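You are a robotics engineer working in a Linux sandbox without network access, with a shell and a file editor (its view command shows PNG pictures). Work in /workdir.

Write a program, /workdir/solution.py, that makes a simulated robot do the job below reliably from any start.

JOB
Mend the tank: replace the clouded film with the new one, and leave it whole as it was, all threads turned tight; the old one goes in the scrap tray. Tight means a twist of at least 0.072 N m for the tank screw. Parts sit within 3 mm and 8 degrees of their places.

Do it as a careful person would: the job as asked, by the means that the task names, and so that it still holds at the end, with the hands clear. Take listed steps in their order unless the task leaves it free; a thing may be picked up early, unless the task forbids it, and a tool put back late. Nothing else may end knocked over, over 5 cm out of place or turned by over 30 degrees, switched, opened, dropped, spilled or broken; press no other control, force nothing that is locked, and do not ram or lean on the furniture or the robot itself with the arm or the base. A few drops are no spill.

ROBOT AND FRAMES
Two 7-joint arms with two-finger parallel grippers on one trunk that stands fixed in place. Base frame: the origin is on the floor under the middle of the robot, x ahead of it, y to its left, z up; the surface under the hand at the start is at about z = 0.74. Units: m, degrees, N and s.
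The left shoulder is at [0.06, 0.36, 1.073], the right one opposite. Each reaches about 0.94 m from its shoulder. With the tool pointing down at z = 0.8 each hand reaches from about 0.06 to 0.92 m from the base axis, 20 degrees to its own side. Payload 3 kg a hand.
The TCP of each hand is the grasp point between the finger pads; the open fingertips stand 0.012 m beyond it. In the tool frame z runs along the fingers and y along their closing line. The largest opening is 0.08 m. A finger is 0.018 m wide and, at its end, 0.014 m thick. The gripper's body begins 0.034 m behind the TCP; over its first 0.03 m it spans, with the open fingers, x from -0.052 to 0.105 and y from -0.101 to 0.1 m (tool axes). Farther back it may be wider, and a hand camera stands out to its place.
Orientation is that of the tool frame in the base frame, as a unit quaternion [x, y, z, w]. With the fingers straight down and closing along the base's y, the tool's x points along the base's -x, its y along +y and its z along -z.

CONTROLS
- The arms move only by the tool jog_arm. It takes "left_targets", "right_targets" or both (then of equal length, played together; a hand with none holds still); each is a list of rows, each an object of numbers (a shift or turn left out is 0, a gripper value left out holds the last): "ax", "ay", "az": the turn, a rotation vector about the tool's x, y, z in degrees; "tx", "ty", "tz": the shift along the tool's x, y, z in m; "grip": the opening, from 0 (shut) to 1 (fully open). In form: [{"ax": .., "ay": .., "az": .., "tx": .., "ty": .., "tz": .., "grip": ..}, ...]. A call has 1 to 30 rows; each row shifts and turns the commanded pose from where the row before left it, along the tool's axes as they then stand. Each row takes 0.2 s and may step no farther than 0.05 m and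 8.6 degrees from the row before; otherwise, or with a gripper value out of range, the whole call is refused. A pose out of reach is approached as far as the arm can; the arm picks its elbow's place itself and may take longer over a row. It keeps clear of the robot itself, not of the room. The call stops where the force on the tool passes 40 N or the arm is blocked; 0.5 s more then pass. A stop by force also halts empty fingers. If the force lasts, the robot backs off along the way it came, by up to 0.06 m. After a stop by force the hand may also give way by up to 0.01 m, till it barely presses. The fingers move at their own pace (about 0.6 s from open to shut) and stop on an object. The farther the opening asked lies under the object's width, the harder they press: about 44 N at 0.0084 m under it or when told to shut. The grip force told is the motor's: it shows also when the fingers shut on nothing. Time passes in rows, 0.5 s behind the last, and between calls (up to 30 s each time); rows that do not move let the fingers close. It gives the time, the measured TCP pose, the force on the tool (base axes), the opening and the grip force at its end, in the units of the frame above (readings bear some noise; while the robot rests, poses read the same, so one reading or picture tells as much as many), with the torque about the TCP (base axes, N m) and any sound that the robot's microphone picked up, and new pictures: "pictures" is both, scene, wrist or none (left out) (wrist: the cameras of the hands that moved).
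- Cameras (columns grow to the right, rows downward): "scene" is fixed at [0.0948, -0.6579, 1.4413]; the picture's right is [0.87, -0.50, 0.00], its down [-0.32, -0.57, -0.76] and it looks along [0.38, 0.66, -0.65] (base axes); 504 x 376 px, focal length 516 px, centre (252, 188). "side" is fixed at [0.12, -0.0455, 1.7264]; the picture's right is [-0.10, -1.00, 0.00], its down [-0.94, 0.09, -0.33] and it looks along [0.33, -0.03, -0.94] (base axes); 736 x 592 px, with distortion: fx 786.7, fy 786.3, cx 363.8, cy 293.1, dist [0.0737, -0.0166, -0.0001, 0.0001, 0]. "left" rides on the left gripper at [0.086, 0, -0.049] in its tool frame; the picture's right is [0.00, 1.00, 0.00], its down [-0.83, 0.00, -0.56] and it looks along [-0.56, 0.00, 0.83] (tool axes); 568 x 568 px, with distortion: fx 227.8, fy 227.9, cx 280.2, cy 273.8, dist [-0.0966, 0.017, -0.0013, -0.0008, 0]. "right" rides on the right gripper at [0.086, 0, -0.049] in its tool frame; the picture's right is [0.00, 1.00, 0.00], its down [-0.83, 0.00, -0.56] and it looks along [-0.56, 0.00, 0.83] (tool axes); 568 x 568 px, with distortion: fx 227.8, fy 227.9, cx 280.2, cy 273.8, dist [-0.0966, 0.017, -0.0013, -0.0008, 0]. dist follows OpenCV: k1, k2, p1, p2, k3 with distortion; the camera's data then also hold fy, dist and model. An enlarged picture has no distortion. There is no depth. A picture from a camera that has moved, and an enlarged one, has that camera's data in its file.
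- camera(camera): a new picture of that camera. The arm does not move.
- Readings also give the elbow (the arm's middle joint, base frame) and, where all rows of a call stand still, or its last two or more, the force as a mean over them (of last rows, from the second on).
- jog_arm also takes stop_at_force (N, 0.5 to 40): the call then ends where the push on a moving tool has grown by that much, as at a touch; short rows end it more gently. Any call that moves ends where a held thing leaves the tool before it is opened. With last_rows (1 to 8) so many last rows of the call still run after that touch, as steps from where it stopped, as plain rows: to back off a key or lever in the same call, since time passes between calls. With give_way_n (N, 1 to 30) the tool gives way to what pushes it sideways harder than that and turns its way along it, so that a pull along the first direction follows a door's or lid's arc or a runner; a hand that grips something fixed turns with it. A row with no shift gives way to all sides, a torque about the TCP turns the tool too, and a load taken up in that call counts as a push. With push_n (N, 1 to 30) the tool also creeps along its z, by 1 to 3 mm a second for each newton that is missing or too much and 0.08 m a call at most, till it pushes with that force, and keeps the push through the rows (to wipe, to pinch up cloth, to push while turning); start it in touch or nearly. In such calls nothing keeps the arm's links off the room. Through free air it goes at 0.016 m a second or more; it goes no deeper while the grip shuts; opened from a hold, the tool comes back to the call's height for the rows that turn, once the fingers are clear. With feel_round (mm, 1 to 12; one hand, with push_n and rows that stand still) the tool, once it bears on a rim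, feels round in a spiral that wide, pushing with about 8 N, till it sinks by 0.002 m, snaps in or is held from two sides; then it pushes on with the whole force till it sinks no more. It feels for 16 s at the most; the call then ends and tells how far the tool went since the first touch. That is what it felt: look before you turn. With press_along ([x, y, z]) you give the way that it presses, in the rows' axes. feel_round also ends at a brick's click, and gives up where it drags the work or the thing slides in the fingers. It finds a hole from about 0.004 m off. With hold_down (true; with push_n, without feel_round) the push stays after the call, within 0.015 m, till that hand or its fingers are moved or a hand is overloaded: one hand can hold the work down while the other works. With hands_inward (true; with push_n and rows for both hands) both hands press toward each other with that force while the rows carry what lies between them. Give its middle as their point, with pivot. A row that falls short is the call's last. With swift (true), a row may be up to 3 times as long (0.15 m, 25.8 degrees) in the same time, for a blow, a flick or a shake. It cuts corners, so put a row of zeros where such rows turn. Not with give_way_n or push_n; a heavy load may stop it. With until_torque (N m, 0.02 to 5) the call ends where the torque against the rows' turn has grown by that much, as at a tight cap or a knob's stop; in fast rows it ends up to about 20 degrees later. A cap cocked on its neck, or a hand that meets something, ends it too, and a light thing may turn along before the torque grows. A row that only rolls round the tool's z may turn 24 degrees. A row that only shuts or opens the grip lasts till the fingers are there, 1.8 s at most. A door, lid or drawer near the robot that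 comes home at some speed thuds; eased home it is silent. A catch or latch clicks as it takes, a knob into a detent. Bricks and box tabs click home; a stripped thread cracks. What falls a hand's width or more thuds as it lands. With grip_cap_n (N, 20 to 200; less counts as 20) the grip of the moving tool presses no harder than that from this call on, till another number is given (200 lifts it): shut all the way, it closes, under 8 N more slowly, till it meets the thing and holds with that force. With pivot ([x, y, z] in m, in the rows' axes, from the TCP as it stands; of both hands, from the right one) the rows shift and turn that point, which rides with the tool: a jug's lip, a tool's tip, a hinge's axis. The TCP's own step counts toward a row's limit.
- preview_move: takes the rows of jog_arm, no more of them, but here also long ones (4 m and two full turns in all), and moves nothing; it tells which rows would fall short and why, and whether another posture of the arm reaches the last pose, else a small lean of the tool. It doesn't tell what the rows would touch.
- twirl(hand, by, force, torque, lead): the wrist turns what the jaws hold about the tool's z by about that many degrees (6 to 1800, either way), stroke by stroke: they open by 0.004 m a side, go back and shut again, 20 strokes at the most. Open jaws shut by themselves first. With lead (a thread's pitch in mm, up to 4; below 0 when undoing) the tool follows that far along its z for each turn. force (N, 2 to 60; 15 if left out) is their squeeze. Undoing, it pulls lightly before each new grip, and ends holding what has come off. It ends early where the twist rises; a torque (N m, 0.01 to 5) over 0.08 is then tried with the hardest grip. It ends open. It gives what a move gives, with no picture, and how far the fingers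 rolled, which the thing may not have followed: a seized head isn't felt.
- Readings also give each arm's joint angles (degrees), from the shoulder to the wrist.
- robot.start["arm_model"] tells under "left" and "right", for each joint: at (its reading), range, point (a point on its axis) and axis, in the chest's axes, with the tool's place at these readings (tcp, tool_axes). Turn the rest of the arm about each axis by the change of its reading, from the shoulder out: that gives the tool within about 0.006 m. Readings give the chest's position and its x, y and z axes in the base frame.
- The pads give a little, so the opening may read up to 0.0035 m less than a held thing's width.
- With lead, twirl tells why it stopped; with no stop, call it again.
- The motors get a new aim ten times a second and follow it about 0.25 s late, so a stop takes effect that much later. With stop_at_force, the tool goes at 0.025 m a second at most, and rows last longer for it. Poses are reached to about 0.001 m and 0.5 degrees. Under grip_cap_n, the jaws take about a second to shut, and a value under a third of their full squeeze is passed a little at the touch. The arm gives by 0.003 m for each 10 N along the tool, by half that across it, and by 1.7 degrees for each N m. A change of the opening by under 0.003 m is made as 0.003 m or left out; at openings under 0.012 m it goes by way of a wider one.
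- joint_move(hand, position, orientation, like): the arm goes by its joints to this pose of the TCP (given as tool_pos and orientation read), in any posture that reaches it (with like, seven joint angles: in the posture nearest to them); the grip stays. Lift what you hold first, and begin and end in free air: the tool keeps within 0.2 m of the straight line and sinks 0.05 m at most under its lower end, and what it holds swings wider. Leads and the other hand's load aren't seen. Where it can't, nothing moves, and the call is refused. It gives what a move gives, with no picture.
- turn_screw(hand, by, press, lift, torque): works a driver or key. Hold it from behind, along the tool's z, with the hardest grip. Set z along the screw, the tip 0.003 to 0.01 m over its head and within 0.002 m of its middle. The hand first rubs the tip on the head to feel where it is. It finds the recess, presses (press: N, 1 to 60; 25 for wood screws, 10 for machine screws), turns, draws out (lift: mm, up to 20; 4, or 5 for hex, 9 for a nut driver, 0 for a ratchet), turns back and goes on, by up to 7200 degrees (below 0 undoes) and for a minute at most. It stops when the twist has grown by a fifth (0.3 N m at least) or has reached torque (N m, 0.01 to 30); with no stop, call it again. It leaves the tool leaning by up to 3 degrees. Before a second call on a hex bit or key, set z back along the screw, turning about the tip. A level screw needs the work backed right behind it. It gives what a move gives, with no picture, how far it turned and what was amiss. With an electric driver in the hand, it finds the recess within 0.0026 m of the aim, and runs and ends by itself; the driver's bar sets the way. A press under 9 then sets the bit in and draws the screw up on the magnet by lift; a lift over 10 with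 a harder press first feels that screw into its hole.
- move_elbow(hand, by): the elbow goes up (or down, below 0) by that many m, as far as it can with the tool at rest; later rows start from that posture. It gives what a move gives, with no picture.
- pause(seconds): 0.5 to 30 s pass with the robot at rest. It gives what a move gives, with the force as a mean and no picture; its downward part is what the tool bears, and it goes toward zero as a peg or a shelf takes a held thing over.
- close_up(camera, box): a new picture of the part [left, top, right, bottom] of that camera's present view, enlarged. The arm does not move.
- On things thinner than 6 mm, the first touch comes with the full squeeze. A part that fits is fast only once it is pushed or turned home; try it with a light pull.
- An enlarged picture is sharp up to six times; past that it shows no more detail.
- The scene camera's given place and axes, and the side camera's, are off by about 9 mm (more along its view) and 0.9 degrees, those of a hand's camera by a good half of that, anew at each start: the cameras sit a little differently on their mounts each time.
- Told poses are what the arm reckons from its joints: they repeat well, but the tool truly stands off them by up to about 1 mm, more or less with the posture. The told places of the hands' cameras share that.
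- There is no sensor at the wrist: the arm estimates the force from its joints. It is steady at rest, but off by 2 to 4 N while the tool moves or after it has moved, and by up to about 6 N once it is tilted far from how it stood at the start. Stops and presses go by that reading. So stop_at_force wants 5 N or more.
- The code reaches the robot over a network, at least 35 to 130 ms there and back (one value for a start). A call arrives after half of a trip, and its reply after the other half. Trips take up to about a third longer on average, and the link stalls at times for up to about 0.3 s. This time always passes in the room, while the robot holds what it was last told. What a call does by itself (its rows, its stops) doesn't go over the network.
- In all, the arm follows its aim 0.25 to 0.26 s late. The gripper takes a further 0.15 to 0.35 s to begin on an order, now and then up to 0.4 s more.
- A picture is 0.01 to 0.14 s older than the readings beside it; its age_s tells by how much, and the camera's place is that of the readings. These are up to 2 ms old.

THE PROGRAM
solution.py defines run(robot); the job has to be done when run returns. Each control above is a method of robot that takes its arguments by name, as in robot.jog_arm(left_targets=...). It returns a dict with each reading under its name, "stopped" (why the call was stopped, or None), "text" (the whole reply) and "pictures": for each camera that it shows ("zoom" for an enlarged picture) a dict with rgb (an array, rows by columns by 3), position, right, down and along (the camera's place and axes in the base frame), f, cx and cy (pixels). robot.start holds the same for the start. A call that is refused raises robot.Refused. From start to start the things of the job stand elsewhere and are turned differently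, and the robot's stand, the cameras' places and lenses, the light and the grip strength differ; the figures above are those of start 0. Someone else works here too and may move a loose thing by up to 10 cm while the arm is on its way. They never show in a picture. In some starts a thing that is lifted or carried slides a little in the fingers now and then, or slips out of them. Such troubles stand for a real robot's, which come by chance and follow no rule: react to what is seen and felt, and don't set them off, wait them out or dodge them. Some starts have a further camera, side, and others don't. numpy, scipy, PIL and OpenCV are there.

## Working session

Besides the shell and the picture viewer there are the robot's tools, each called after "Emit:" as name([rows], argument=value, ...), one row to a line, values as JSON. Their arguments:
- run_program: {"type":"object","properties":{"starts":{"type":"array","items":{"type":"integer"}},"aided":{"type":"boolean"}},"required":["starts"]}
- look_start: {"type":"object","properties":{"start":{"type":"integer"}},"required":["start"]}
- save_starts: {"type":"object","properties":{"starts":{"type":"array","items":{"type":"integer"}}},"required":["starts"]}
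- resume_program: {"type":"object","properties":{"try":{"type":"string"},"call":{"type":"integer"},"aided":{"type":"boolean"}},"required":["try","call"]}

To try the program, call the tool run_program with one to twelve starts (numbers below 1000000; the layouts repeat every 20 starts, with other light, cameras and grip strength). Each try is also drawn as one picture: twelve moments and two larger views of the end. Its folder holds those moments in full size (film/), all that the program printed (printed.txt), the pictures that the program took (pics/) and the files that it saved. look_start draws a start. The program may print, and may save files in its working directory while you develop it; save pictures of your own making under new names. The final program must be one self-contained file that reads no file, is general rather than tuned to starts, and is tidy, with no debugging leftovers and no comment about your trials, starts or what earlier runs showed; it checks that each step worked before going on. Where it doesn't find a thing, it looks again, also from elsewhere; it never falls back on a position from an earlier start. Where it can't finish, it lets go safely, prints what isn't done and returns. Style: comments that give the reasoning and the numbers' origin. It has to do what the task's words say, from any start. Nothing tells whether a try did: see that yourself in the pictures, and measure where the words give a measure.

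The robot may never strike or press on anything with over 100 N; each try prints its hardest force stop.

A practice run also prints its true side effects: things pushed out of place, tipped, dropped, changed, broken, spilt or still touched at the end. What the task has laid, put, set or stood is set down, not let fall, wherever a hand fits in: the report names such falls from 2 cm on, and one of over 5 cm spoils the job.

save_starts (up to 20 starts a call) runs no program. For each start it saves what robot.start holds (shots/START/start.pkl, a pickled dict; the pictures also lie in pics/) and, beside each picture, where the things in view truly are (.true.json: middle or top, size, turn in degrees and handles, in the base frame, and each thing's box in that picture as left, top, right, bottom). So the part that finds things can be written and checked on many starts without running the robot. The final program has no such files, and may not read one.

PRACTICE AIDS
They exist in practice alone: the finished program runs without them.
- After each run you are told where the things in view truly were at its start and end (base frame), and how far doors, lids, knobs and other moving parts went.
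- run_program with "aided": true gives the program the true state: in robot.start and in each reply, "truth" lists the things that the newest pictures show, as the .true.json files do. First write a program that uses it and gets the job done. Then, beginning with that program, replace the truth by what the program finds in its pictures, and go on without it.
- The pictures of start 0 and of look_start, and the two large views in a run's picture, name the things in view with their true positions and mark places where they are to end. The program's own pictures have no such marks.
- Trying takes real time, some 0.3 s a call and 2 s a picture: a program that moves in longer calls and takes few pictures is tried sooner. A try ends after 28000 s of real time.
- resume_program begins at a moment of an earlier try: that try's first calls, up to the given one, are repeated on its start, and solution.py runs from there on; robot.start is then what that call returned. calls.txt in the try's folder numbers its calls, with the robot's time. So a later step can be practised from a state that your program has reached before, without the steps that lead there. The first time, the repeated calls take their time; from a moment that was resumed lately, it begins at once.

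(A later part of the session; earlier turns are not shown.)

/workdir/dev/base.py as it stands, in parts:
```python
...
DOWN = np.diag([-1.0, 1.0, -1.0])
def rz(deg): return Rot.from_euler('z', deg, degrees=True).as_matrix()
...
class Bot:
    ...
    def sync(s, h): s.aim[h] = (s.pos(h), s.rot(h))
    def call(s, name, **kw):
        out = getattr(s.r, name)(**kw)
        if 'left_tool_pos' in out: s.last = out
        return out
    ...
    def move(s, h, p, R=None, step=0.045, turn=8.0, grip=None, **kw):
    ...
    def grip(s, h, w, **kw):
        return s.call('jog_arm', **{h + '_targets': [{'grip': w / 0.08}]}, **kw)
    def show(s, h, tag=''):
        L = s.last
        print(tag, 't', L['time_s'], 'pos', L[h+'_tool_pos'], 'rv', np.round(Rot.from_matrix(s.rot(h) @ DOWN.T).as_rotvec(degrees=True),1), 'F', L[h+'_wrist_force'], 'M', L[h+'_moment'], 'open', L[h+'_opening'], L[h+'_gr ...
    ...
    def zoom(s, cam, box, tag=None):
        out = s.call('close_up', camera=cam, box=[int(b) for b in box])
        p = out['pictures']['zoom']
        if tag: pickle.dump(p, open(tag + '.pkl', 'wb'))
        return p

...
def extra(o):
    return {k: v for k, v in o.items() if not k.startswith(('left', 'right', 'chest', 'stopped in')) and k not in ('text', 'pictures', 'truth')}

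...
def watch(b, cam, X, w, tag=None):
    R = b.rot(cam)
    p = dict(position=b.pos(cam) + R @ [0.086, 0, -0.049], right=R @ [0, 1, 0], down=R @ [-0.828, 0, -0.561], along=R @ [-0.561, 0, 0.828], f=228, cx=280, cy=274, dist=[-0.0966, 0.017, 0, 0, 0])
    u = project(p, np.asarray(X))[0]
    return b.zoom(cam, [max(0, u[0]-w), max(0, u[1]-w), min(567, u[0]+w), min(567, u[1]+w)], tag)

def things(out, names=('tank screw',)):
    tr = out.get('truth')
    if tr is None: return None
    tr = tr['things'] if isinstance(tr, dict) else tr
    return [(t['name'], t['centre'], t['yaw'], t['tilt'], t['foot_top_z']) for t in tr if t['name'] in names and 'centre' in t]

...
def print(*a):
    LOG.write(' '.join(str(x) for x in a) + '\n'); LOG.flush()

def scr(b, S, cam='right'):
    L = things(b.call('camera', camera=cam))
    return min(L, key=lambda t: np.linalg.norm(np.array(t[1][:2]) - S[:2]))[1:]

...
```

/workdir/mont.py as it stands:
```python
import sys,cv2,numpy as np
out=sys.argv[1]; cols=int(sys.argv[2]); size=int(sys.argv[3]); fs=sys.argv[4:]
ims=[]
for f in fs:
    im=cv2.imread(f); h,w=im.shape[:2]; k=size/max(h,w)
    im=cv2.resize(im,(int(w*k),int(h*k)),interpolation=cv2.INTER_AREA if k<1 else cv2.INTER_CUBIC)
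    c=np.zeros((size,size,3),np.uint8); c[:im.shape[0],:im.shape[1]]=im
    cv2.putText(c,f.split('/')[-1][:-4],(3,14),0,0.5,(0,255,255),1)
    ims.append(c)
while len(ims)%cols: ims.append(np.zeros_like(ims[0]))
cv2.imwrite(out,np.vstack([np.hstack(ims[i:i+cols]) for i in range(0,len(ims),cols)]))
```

```bash
cd /workdir; ls runs; cat runs/*start9/log.txt | cut -c1-200
```

```text
002_start0
003_start0
004_start0
005_start0
006_start0
007_start0
008_start0
008_start1
008_start2
008_start3
008_start8
008_start9
 t 7.8 pos [0.6303, 0.1242, 0.9257] rv [  0.1   0.1 -20. ] F [-0.2, -0.9, -0.5] M [0.16, -0.02, -0.06] open 0.08 0.0 J [36.2, 45.1, 6.0, 72.7, -4.7, 62.4, 62.6] stop None
 t 11.6 pos [0.6303, 0.1241, 0.9262] rv [-0.1  0.  59.9] F [-0.5, -0.9, 0.8] M [0.04, 0.01, -0.15] open 0.08 0.2 J [27.4, 46.6, 18.9, 72.4, -15.4, 63.4, -12.3] stop None
 t 15.1 pos [0.6303, 0.124, 0.926] rv [  0.    0.3 129.9] F [-0.1, 0.5, -0.2] M [-0.06, 0.12, -0.11] open 0.08 0.0 J [20.5, 49.2, 29.8, 71.6, -24.6, 65.5, -78.2] stop None
 t 17.5 pos [0.6297, 0.1597, 0.9182] rv [-12.2  12.5 105.3] F [0.1, -0.4, -0.5] M [-0.03, 0.14, -0.11] open 0.08 0.1 J [40.4, 71.5, 19.4, 26.4, -29.7, 93.5, -56.7] stop None
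 t 21.8 pos [0.6582, 0.0574, 0.904] rv [29.4  6.3 14.9] F [-0.9, -1.5, 0.8] M [0.07, -0.11, -0.22] open 0.08 0.1 J [16.0, 42.2, 17.2, 86.7, 23.9, 50.1, -1.9] stop None
 t 24.4 pos [0.611, 0.0923, 0.9172] rv [ 11.4 -11.5  14.1] F [-1.1, -0.6, -0.6] M [0.05, -0.22, -0.14] open 0.08 0.0 J [36.5, 32.0, 2.8, 101.7, 4.3, 30.7, 21.2] stop None
 t 33.5 pos [0.6302, 0.1263, 0.9264] rv [ 0.  -0.1 20. ] F [0.4, -0.9, 0.0] M [0.04, 0.07, -0.19] open 0.08 0.1 J [12.7, 21.7, 10.2, 111.9, -5.2, 46.7, 45.7] stop None
 t 37.9 pos [0.6302, 0.1244, 0.9265] rv [  0.   -0.1 -59.7] F [0.8, 1.0, 1.0] M [-0.18, 0.05, -0.15] open 0.08 0.1 J [1.9, 23.1, 21.9, 111.6, -11.5, 47.3, -29.8] stop None
 t 41.4 pos [0.6299, 0.1252, 0.9255] rv [ 3.000e-01 -1.000e-01 -1.301e+02] F [0.2, -0.9, 1.3] M [-0.07, 0.11, -0.14] open 0.08 0.0 J [-8.2, 25.2, 32.7, 111.5, -18.3, 48.1, -95.7] stop None
 t 44.3 pos [0.6301, 0.0655, 0.9129] rv [ 20.   19.3 -88.5] F [-1.0, -0.7, -0.4] M [0.01, -0.04, -0.1] open 0.08 0.1 J [17.7, 35.4, 18.7, 92.1, -33.2, 72.4, -40.2] stop None
 t 48.7 pos [0.6303, 0.173, 0.9173] rv [-20.    0.1  -0.2] F [-0.1, -0.5, 1.2] M [0.0, 0.14, -0.11] open 0.08 0.0 J [-3.9, 19.9, 19.3, 119.5, 20.9, 38.7, -2.1] stop None
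 t 51.3 pos [0.5937, 0.1246, 0.921] rv [ -0.2 -15.1   0.1] F [0.4, -0.4, 1.9] M [-0.06, 0.03, -0.06] open 0.08 0.0 J [18.9, 13.7, 4.8, 129.5, -17.2, 23.9, 38.5] stop None
```

```bash
cd /workdir; ls runs/008_start0/pics/*.png | xargs -n1 basename | tr '\n' ' '; python3 mont.py v/a.png 4 440 $(for s in 0 1 2 3 8 9; do ls runs/008_start$s/pics/*.png | grep -v 000_ | head -2; done)
```

```text
000_left.png 000_right.png 000_scene.png 000_side.png 002_left.png 004_right.png 009_zoom.png 013_zoom.png 016_zoom.png 020_zoom.png 024_zoom.png 027_zoom.png 030_right.png 035_zoom.png 039_zoom.png 042_zoom.png 046_zoom.png 050_zoom.png 053_zoom.png 055_zoom.png 
```

View /workdir/v/a.png

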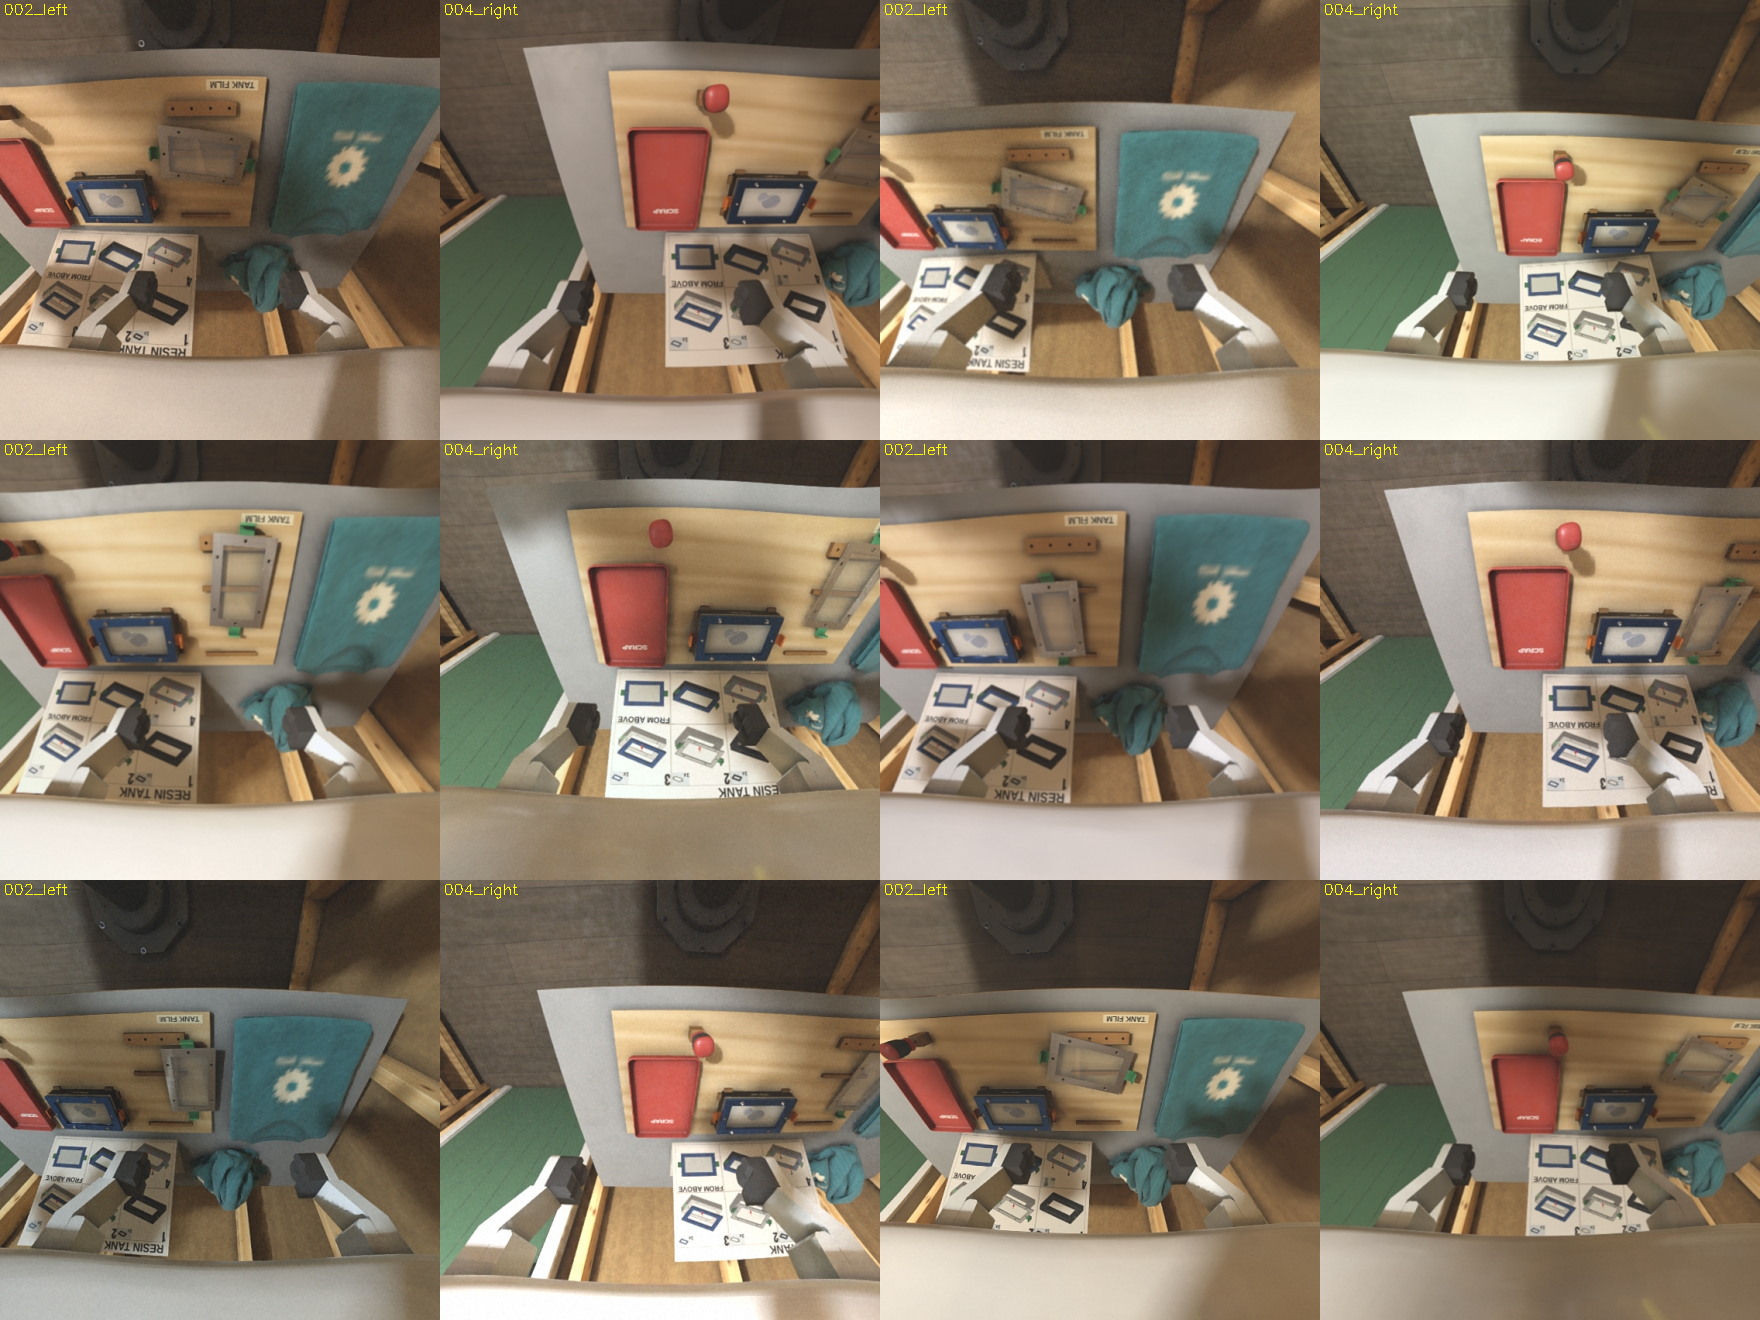

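```bash
cd /workdir; cat > dev/e7.py <<'E'
def run(robot):
    b = Bot(robot); h = 'right'
    T = np.array([0.53, -0.075, 0.786])
    b.move('left', [0.40, 0.35, 1.0], DOWN)
    b.move(h, [0.45, -0.2, 0.95], DOWN)
    R0 = rz(-48) @ DOWN
    for k, d in enumerate(([-0.047, -0.05, 0], [-0.047, 0.05, 0], [0.047, 0.05, 0], [0.047, -0.05, 0])):
        S = T + d
        b.move(h, S + [0, 0, 0.04], R0, grip=0.2)
        b.move(h, S + [0, 0, 0.018])
        b.move(h, S + [0, 0, 0.0128], step=0.002); b.show(h, 'down')
        if k < 2:
            for g in (0.09, 0.07, 0.0, 0.0):
                b.call('jog_arm', right_targets=[{'az': -24}] * 3 + [{'grip': g}] + [{'az': 8}] * 9); f = b.last['right_grasp_force']
                b.grip(h, 0.016); print('tighten', g, f, scr(b, S))
        for i in range(9):
            o = b.call('jog_arm', right_targets=[{'grip': 0.0 if i == 0 else 0.06}] + [{'az': -24}] * 9 + [{'grip': 0.18}] + [{'az': 24}] * 9)
            if o['stopped']: print(extra(o))
        b.show(h, 'done'); print(scr(b, S))
        b.move(h, S + [0, 0, 0.04])
    G = T + [-0.047, 0, 0.012 - 0.0062]
    b.move(h, G + [0, 0, 0.04], rz(90) @ DOWN, grip=0.36); b.move(h, G, step=0.01); b.show(h, 'at ring')
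    b.grip(h, 0); b.show(h, 'grip')
    N = ('tank screw', 'blue clamp ring', 'clouded film', 'resin tank body')
    for dz in (0.005, 0.012, 0.03):
        b.move(h, G + [0, 0, dz], step=0.003); b.show(h, 'lift'); print(things(b.call('camera', camera=h), N))
    b.zoom('scene', [240, 160, 360, 260])
E
cat dev/base.py dev/e7.py > solution.py
```

```text
(no output)
```

Emit:
run_program(starts=[0], aided=true)

```text
start 0: the program ran to its end; ended at 173 s after 92 calls; force stops 2, the hardest at 40 N; side effects: none; picture: runs/009_start0/film.png
truly, at the start (base frame, m): film middle [0.438, 0.14, 0.765], turned 82.0 degrees; blue clamp ring middle [0.53, -0.075, 0.782], turned -90.0 degrees; tank screw middle [0.483, -0.025, 0.78], turned -90.0 degrees; tank screw middle [0.483, -0.125, 0.78], turned -90.0 degrees; tank screw middle [0.577, -0.025, 0.78], turned -90.0 degrees; tank screw middle [0.577, -0.125, 0.78], turned -90.0 degrees; clouded film middle [0.53, -0.075, 0.783], turned -90.0 degrees; scrap tray top [0.5, -0.305, 0.753], turned 90.0 degrees; scrap tray middle [0.5, -0.305, 0.76], turned -90.0 degrees; stubby screwdriver middle [0.335, -0.242, 0.797], turned 95.0 degrees; teal work t-shirt middle [0.799, 0.315, 0.781], its own corners (two of the hem, then the upper outer ends) [[0.843, 0.451, 0.742], [0.817, 0.315, 0.741], [0.722, 0.401, 0.743], [0.878, 0.385, 0.741]], the middle of its top edge [0.79, 0.176, 0.749], 13% lying open; resin tank body middle [0.53, -0.075, 0.769], turned -90.0 degrees; resin tank leaflet middle [0.747, -0.097, 0.873], turned -92.0 degrees; resin tank parts board middle [0.46, -0.075, 0.759], turned -90.0 degrees; folded teal t-shirt middle [0.477, 0.441, 0.769], turned -89.0 degrees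; folded teal t-shirt middle [0.494, 0.446, 0.749], turned -91.0 degrees
truly, at the end (base frame, m): film middle [0.438, 0.139, 0.765], turned 82.0 degrees; blue clamp ring middle [0.53, -0.063, 0.786], turned -90.0 degrees; tank screw middle [0.483, -0.014, 0.788], turned 161.0 degrees; tank screw middle [0.483, -0.114, 0.785], turned 30.0 degrees; tank screw middle [0.577, -0.013, 0.786], turned -90.0 degrees; tank screw middle [0.577, -0.113, 0.782], turned -90.0 degrees; clouded film middle [0.53, -0.064, 0.787], turned -90.0 degrees; scrap tray top [0.5, -0.305, 0.753], turned 90.0 degrees; resin tank body middle [0.53, -0.063, 0.773], turned -90.0 degrees; resin tank parts board middle [0.459, -0.076, 0.759], turned -90.0 degrees; stubby screwdriver middle [0.334, -0.242, 0.797], turned 95.0 degrees; folded teal t-shirt middle [0.477, 0.441, 0.769], turned -89.0 degrees; resin tank leaflet middle [0.747, -0.097, 0.873], turned -92.0 degrees; folded teal t-shirt middle [0.494, 0.446, 0.749], turned -91.0 degrees; scrap tray middle [0.5, -0.305, 0.76], turned -90.0 degrees
```

```bash
cd /workdir; cat runs/009*/log.txt | cut -c1-620; P=runs/009_start0/pics; python3 mont.py v/a.png 2 568 $(ls $P/*.png | tail -2)
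```

```text
down t 8.4 pos [0.4823, -0.1256, 0.7989] rv [ -0.1   0.  -47.9] F [0.5, -0.3, 0.3] M [-0.07, 0.14, 0.21] open 0.0155 0.0 J [17.2, 21.0, 10.2, 139.6, -11.0, 20.1, 85.0] stop None
tighten 0.09 29.8 ([0.483, -0.125, 0.78], -96.0, 0, [0.771, 0.79])
tighten 0.07 31.7 ([0.483, -0.125, 0.78], -98.0, 0, [0.771, 0.79])
tighten 0.0 43.8 ([0.483, -0.125, 0.78], -105.0, 0, [0.771, 0.79])
tighten 0.0 43.8 ([0.483, -0.125, 0.78], -105.0, 0, [0.771, 0.79])
done t 77.6 pos [0.483, -0.1255, 0.7984] rv [ -0.1   0.2 -48.5] F [0.1, 2.8, 0.8] M [-0.32, 0.02, 0.19] open 0.0142 0.0 J [16.5, 21.2, 10.8, 139.3, -10.7, 20.4, 85.1] stop None
([0.483, -0.125, 0.784], 15.0, 0, [0.774, 0.793])
down t 82.0 pos [0.482, -0.0255, 0.7986] rv [ -0.1   0.2 -47.9] F [0.5, 1.1, 0.6] M [-0.26, 0.11, 0.21] open 0.0172 0.0 J [24.1, 27.2, 13.0, 128.3, -13.2, 25.9, 95.6] stop None
tighten 0.09 28.9 ([0.483, -0.025, 0.78], -95.0, 0, [0.771, 0.79])
tighten 0.07 20.4 ([0.483, -0.025, 0.78], -97.0, 0, [0.771, 0.79])
tighten 0.0 44.3 ([0.482, -0.025, 0.78], -104.0, 0, [0.771, 0.79])
tighten 0.0 44.3 ([0.483, -0.025, 0.78], -104.0, 0, [0.771, 0.79])
{'stopped': 'stopped in row 13 (right hand): the force on the tool passed its limit at 40 N (the readings are from after the stop); the commanded pose is now the measured one', 'time_s': 124.5, 'stops so far': '1, the hardest at 40 N'}
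done t 131.9 pos [0.4826, -0.0254, 0.7986] rv [  0.   -0.1 -65.8] F [-1.0, 4.1, -0.5] M [-0.05, 0.1, 0.2] open 0.0079 31.3 J [-34.8, 79.2, 76.8, 121.8, -87.5, 73.2, -208.9] stop None
([0.483, -0.026, 0.783], 162.0, 0, [0.773, 0.792])
down t 136.2 pos [0.4821, -0.025, 0.8053] rv [  0.    0.1 -65.9] F [-3.0, 0.7, 16.2] M [-0.21, -0.09, 0.24] open 0.016 0.1 J [-35.4, 80.2, 78.1, 122.1, -87.8, 74.6, -208.8] stop None
done t 147.6 pos [0.4824, -0.0255, 0.8057] rv [  0.   -0.2 -65.8] F [-0.5, 3.0, -0.2] M [-0.25, 0.11, 0.25] open 0.0081 23.7 J [-35.4, 79.8, 78.1, 122.2, -87.9, 74.7, -208.7] stop None
([0.574, -0.02, 0.787], -90.0, 0, [0.778, 0.797])
down t 152.5 pos [0.4814, -0.0377, 0.8062] rv [  0.   -0.2 -66.4] F [0.9, 0.9, 1.0] M [-0.14, 0.02, 0.17] open 0.0161 0.1 J [-38.0, 82.1, 79.2, 123.8, -89.5, 76.7, -208.6] stop None
done t 162.7 pos [0.481, -0.0375, 0.8062] rv [  0.   -0.2 -65.9] F [0.6, -0.1, 1.5] M [0.08, 0.08, 0.14] open 0.004 0.0 J [-38.0, 82.0, 79.2, 123.8, -89.5, 76.7, -209.0] stop None
([0.568, -0.117, 0.787], -88.0, 0, [0.778, 0.797])
at ring t 166.8 pos [0.4816, -0.0374, 0.8053] rv [  0.   -0.4 -66.4] F [0.0, -1.0, 29.6] M [-0.59, 0.37, 0.3] open 0.0293 0.6 J [-37.4, 80.1, 78.2, 123.6, -88.3, 74.8, -208.6] stop None
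grip t 167.9 pos [0.48, -0.0375, 0.8036] rv [  0.2  -0.4 -66.3] F [0.2, -0.4, -0.2] M [-0.02, -0.04, 0.09] open 0.0 0.1 J [-37.6, 79.9, 77.9, 124.1, -88.7, 74.4, -208.4] stop stopped in row 1 (right hand): the force on the tool passed its limit 
lift t 168.9 pos [0.4801, -0.0378, 0.8078] rv [  0.2  -0.4 -66.3] F [0.9, -0.4, 1.4] M [-0.03, 0.01, -0.01] open 0.0 0.1 J [-37.7, 79.6, 78.4, 124.2, -88.2, 74.6, -208.5] stop None
[('blue clamp ring', [0.53, -0.063, 0.786], -90.0, 2, [0.778, 0.794]), ('tank screw', [0.483, -0.014, 0.788], 161.0, 2, [0.779, 0.798]), ('tank screw', [0.483, -0.114, 0.785], 30.0, 2, [0.775, 0.795]), ('tank screw', [0.577, -0.013, 0.786], -90.0, 2, [0.777, 0.796]), ('tank screw', [0.577, -0.113, 0.782], -90.0, 2, [0.772, 0.792]), ('clouded film', [0.53, -0.064, 0.787], -90.0, 2, [0.774, 0.799]), ('resin tank body', [0.53, -0.063, 0.773], -90.0, 2, [0.749, 0.797])]
lift t 170.2 pos [0.4801, -0.0377, 0.8153] rv [  0.2  -0.4 -66.3] F [-0.4, 0.9, 0.0] M [-0.19, -0.11, -0.03] open 0.0 0.1 J [-38.0, 79.1, 79.1, 124.4, -87.4, 74.9, -208.6] stop None
[('blue clamp ring', [0.53, -0.063, 0.786], -90.0, 2, [0.778, 0.794]), ('tank screw', [0.483, -0.014, 0.788], 161.0, 2, [0.779, 0.798]), ('tank screw', [0.483, -0.114, 0.785], 30.0, 2, [0.775, 0.795]), ('tank screw', [0.577, -0.013, 0.786], -90.0, 2, [0.777, 0.796]), ('tank screw', [0.577, -0.113, 0.782], -90.0, 2, [0.772, 0.792]), ('clouded film', [0.53, -0.064, 0.787], -90.0, 2, [0.774, 0.799]), ('resin tank body', [0.53, -0.063, 0.773], -90.0, 2, [0.749, 0.797])]
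lift t 172.4 pos [0.4802, -0.0377, 0.8331] rv [  0.2  -0.4 -66.3] F [0.6, 1.2, 1.0] M [-0.16, 0.01, 0.0] open 0.0 0.0 J [-38.8, 80.1, 82.0, 124.8, -86.7, 77.8, -208.8] stop None
[('blue clamp ring', [0.53, -0.063, 0.786], -90.0, 2, [0.778, 0.794]), ('tank screw', [0.483, -0.014, 0.788], 161.0, 2, [0.779, 0.798]), ('tank screw', [0.483, -0.114, 0.785], 30.0, 2, [0.775, 0.795]), ('tank screw', [0.577, -0.013, 0.786], -90.0, 2, [0.777, 0.796]), ('tank screw', [0.577, -0.113, 0.782], -90.0, 2, [0.772, 0.792]), ('clouded film', [0.53, -0.064, 0.787], -90.0, 2, [0.774, 0.799]), ('resin tank body', [0.53, -0.063, 0.773], -90.0, 2, [0.749, 0.797])]
```

View /workdir/v/a.png

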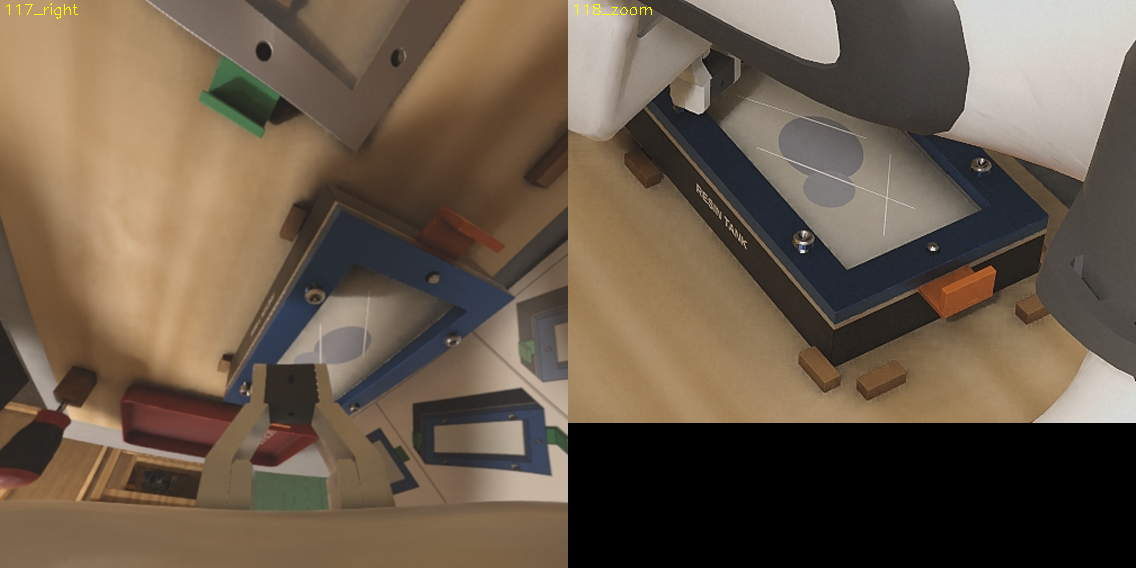

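```bash
cd /workdir; awk '$2>96 && $2<133' runs/009_start0/calls.txt | tr '\n' ';'
```

```text
38 97.3 s jog_arm;39 98.8 s jog_arm;40 98.9 s camera;41 103.0 s jog_arm;42 104.5 s jog_arm;43 104.6 s camera;44 110.1 s jog_arm;45 115.1 s jog_arm;46 120.5 s jog_arm;47 124.5 s jog_arm;48 127.8 s jog_arm;49 128.8 s jog_arm;50 129.8 s jog_arm;51 130.8 s jog_arm;52 131.9 s jog_arm;53 132.0 s camera;54 132.9 s jog_arm;
```

```bash
cd /workdir; cat > dev/e8.py <<'E'
def run(robot):
    b = Bot(robot); h = 'right'
    S = np.array([0.483, -0.025, 0.786])
    b.show(h, 'start'); print(scr(b, S))
    o = b.call('jog_arm', right_targets=[{'grip': 0.06}] + [{'az': -24}] * 9 + [{'grip': 0.18}]); b.show(h, 'undo')
    watch(b, h, S + [0, 0, 0.005], 60); print(scr(b, S))
    o = b.call('jog_arm', right_targets=[{'az': 24}] * 9); b.show(h, 'back')
    watch(b, h, S + [0, 0, 0.005], 60); print(scr(b, S))
    # how far does the tool stray while it rolls?  stop it mid-roll in free air
    b.sync(h); b.move(h, S + [0, 0, 0.05]); b.show(h, 'air')
    for n in (2, 2, 2, 3):
        b.call('jog_arm', right_targets=[{'az': -24}] * n); b.show(h, 'roll')
    for n in (2, 2, 2, 3):
        b.call('jog_arm', right_targets=[{'az': 24}] * n); b.show(h, 'unroll')
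E
cat dev/base.py dev/e8.py > solution.py
```

```text
(no output)
```

Emit:
resume_program(try="runs/009_start0", call=46, aided=true)

```text
start 0: the program ran to its end; ended at 137 s after 16 calls; force stops 0; side effects: none; picture: runs/010_start0/film.png
truly, at the start (base frame, m): film middle [0.438, 0.14, 0.765], turned 82.0 degrees; blue clamp ring middle [0.53, -0.075, 0.782], turned -90.0 degrees; tank screw middle [0.483, -0.025, 0.78], turned -90.0 degrees; tank screw middle [0.483, -0.125, 0.78], turned -90.0 degrees; tank screw middle [0.577, -0.025, 0.78], turned -90.0 degrees; tank screw middle [0.577, -0.125, 0.78], turned -90.0 degrees; clouded film middle [0.53, -0.075, 0.783], turned -90.0 degrees; scrap tray top [0.5, -0.305, 0.753], turned 90.0 degrees; scrap tray middle [0.5, -0.305, 0.76], turned -90.0 degrees; stubby screwdriver middle [0.335, -0.242, 0.797], turned 95.0 degrees; teal work t-shirt middle [0.799, 0.315, 0.781], its own corners (two of the hem, then the upper outer ends) [[0.843, 0.451, 0.742], [0.817, 0.315, 0.741], [0.722, 0.401, 0.743], [0.878, 0.385, 0.741]], the middle of its top edge [0.79, 0.176, 0.749], 13% lying open; resin tank body middle [0.53, -0.075, 0.769], turned -90.0 degrees; resin tank leaflet middle [0.747, -0.097, 0.873], turned -92.0 degrees; resin tank parts board middle [0.46, -0.075, 0.759], turned -90.0 degrees; folded teal t-shirt middle [0.477, 0.441, 0.769], turned -89.0 degrees; folded teal t-shirt middle [0.494, 0.446, 0.749], turned -91.0 degrees
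truly, at the end (base frame, m): film middle [0.438, 0.14, 0.765], turned 82.0 degrees; blue clamp ring middle [0.53, -0.075, 0.782], turned -90.0 degrees; tank screw middle [0.483, -0.025, 0.782], turned 32.0 degrees; tank screw middle [0.482, -0.125, 0.784], turned 15.0 degrees; tank screw middle [0.577, -0.026, 0.78], turned -90.0 degrees; tank screw middle [0.576, -0.126, 0.78], turned -90.0 degrees; clouded film middle [0.53, -0.075, 0.783], turned -90.0 degrees; scrap tray top [0.5, -0.305, 0.753], turned 90.0 degrees; resin tank body middle [0.53, -0.075, 0.769], turned -90.0 degrees; resin tank parts board middle [0.46, -0.075, 0.759], turned -90.0 degrees; folded teal t-shirt middle [0.477, 0.441, 0.769], turned -89.0 degrees; resin tank leaflet middle [0.747, -0.097, 0.873], turned -92.0 degrees; stubby screwdriver middle [0.334, -0.242, 0.797], turned 95.0 degrees; folded teal t-shirt middle [0.494, 0.446, 0.749], turned -91.0 degrees; scrap tray middle [0.5, -0.305, 0.76], turned -90.0 degrees
```

```bash
cd /workdir; cat runs/010*/log.txt | cut -c1-220; P=runs/010_start0/pics; python3 mont.py v/a.png 2 500 $(ls $P/*zoom.png | tail -2)
```

```text
start t 120.5 pos [0.4825, -0.0262, 0.7981] rv [  0.2   0.1 -48.5] F [-0.6, 1.8, 0.9] M [-0.21, -0.06, 0.14] open 0.0148 0.0 J [23.6, 27.3, 13.3, 128.5, -13.7, 25.4, 96.4] stop None
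([0.482, -0.025, 0.782], 175.0, 0, [0.772, 0.791])
undo t 124.3 pos [0.4828, -0.0258, 0.7992] rv [ -0.3   0.2 167.9] F [1.8, 0.8, 0.2] M [-0.18, 0.21, 0.25] open 0.015 0.1 J [-14.5, 41.8, 50.1, 124.6, -54.4, 39.2, -93.4] stop None
([0.483, -0.025, 0.782], 32.0, 0, [0.773, 0.792])
back t 127.0 pos [0.483, -0.0251, 0.7983] rv [  0.    0.  -48.7] F [-1.5, 2.0, 1.1] M [-0.12, -0.23, 0.13] open 0.015 0.1 J [23.3, 27.4, 13.7, 128.2, -14.4, 25.8, 97.0] stop None
([0.483, -0.025, 0.782], 32.0, 0, [0.773, 0.792])
air t 128.2 pos [0.4827, -0.0252, 0.8359] rv [  0.    0.  -48.1] F [0.9, 1.3, 0.0] M [-0.16, 0.05, 0.23] open 0.015 0.1 J [21.8, 22.1, 15.7, 129.3, -11.8, 29.8, 94.7] stop None
roll t 129.2 pos [0.4822, -0.025, 0.8364] rv [ 0.  -0.1  0.5] F [0.3, 1.0, 2.0] M [-0.14, -0.08, 0.12] open 0.015 0.1 J [13.4, 23.3, 23.7, 129.0, -18.4, 30.7, 50.8] stop None
roll t 130.2 pos [0.4824, -0.0249, 0.837] rv [-0.1 -0.2 48.4] F [-0.2, 0.8, 0.9] M [-0.16, -0.09, 0.1] open 0.015 0.0 J [3.3, 25.7, 33.4, 128.5, -26.8, 32.3, 8.7] stop None
roll t 131.2 pos [0.4821, -0.0246, 0.8366] rv [-0.3 -0.3 96.3] F [-1.1, 1.7, -0.4] M [-0.13, -0.29, 0.09] open 0.015 0.0 J [-4.7, 28.7, 41.2, 127.9, -34.3, 34.4, -34.3] stop None
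roll t 132.6 pos [0.4821, -0.0253, 0.8371] rv [  0.    0.2 168.3] F [-0.4, 0.6, 0.5] M [-0.19, -0.1, 0.19] open 0.015 0.1 J [-16.6, 36.0, 53.5, 126.3, -46.8, 40.5, -98.4] stop None
unroll t 133.7 pos [0.4825, -0.0258, 0.8361] rv [3.000e-01 1.000e-01 1.197e+02] F [1.7, 2.7, 1.5] M [-0.23, 0.09, 0.1] open 0.015 0.1 J [-9.0, 30.8, 45.4, 127.3, -37.7, 36.3, -55.7] stop None
unroll t 134.7 pos [0.4829, -0.0258, 0.8362] rv [ 0.1  0.  71.8] F [1.3, 2.0, -0.5] M [-0.27, 0.11, 0.06] open 0.015 0.1 J [0.0, 26.8, 36.5, 128.2, -29.1, 33.1, -13.3] stop None
unroll t 135.7 pos [0.4829, -0.0259, 0.8362] rv [ 0.2  0.  23.7] F [0.8, 1.0, 0.5] M [-0.17, -0.06, 0.22] open 0.015 0.1 J [7.9, 24.4, 28.9, 128.8, -22.2, 31.3, 30.0] stop None
unroll t 137.0 pos [0.4827, -0.0259, 0.836] rv [  0.   -0.1 -48.4] F [0.8, 1.6, 0.9] M [-0.2, 0.05, 0.12] open 0.015 0.1 J [22.9, 22.0, 14.6, 129.4, -11.3, 29.7, 94.7] stop None
```

View /workdir/v/a.png

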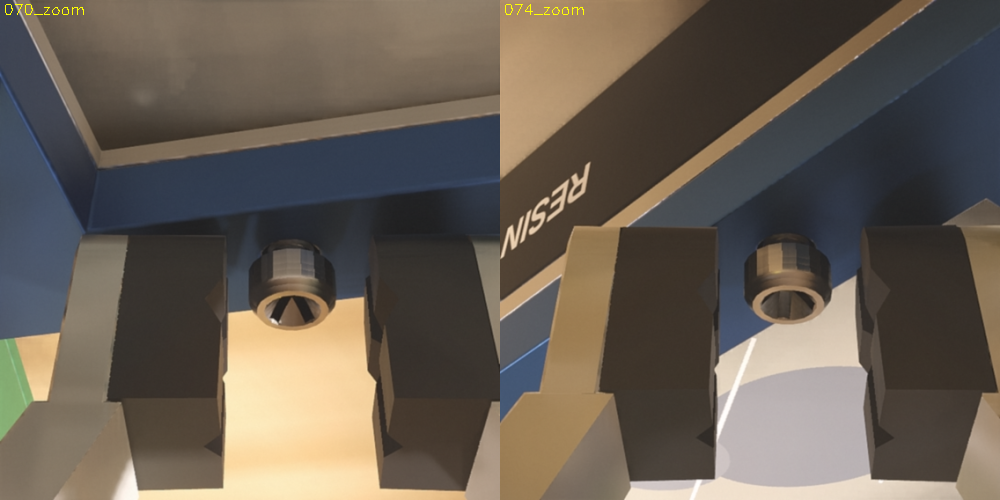

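```bash
cd /workdir; python3 mont.py v/a.png 6 320 $(for s in 0 1 2 3 8 9; do ls runs/008_start$s/pics/*zoom.png | sed -n '1p;3p;8p'; done) $(for s in 0 1 2 3 8 9; do ls runs/008_start$s/pics/*zoom.png | tail -1; done); cat runs/008_start0/pics/009_zoom.json
```

```text
{"position": [0.4501, -0.0468, 0.976], "right": [0.3422, 0.9396, -0.0025], "down": [0.7785, -0.2821, 0.5606], "along": [0.5261, -0.1937, -0.8281], "f": 416.5, "cx": 294.1, "cy": 404.8, "age_s": 0.024}
```

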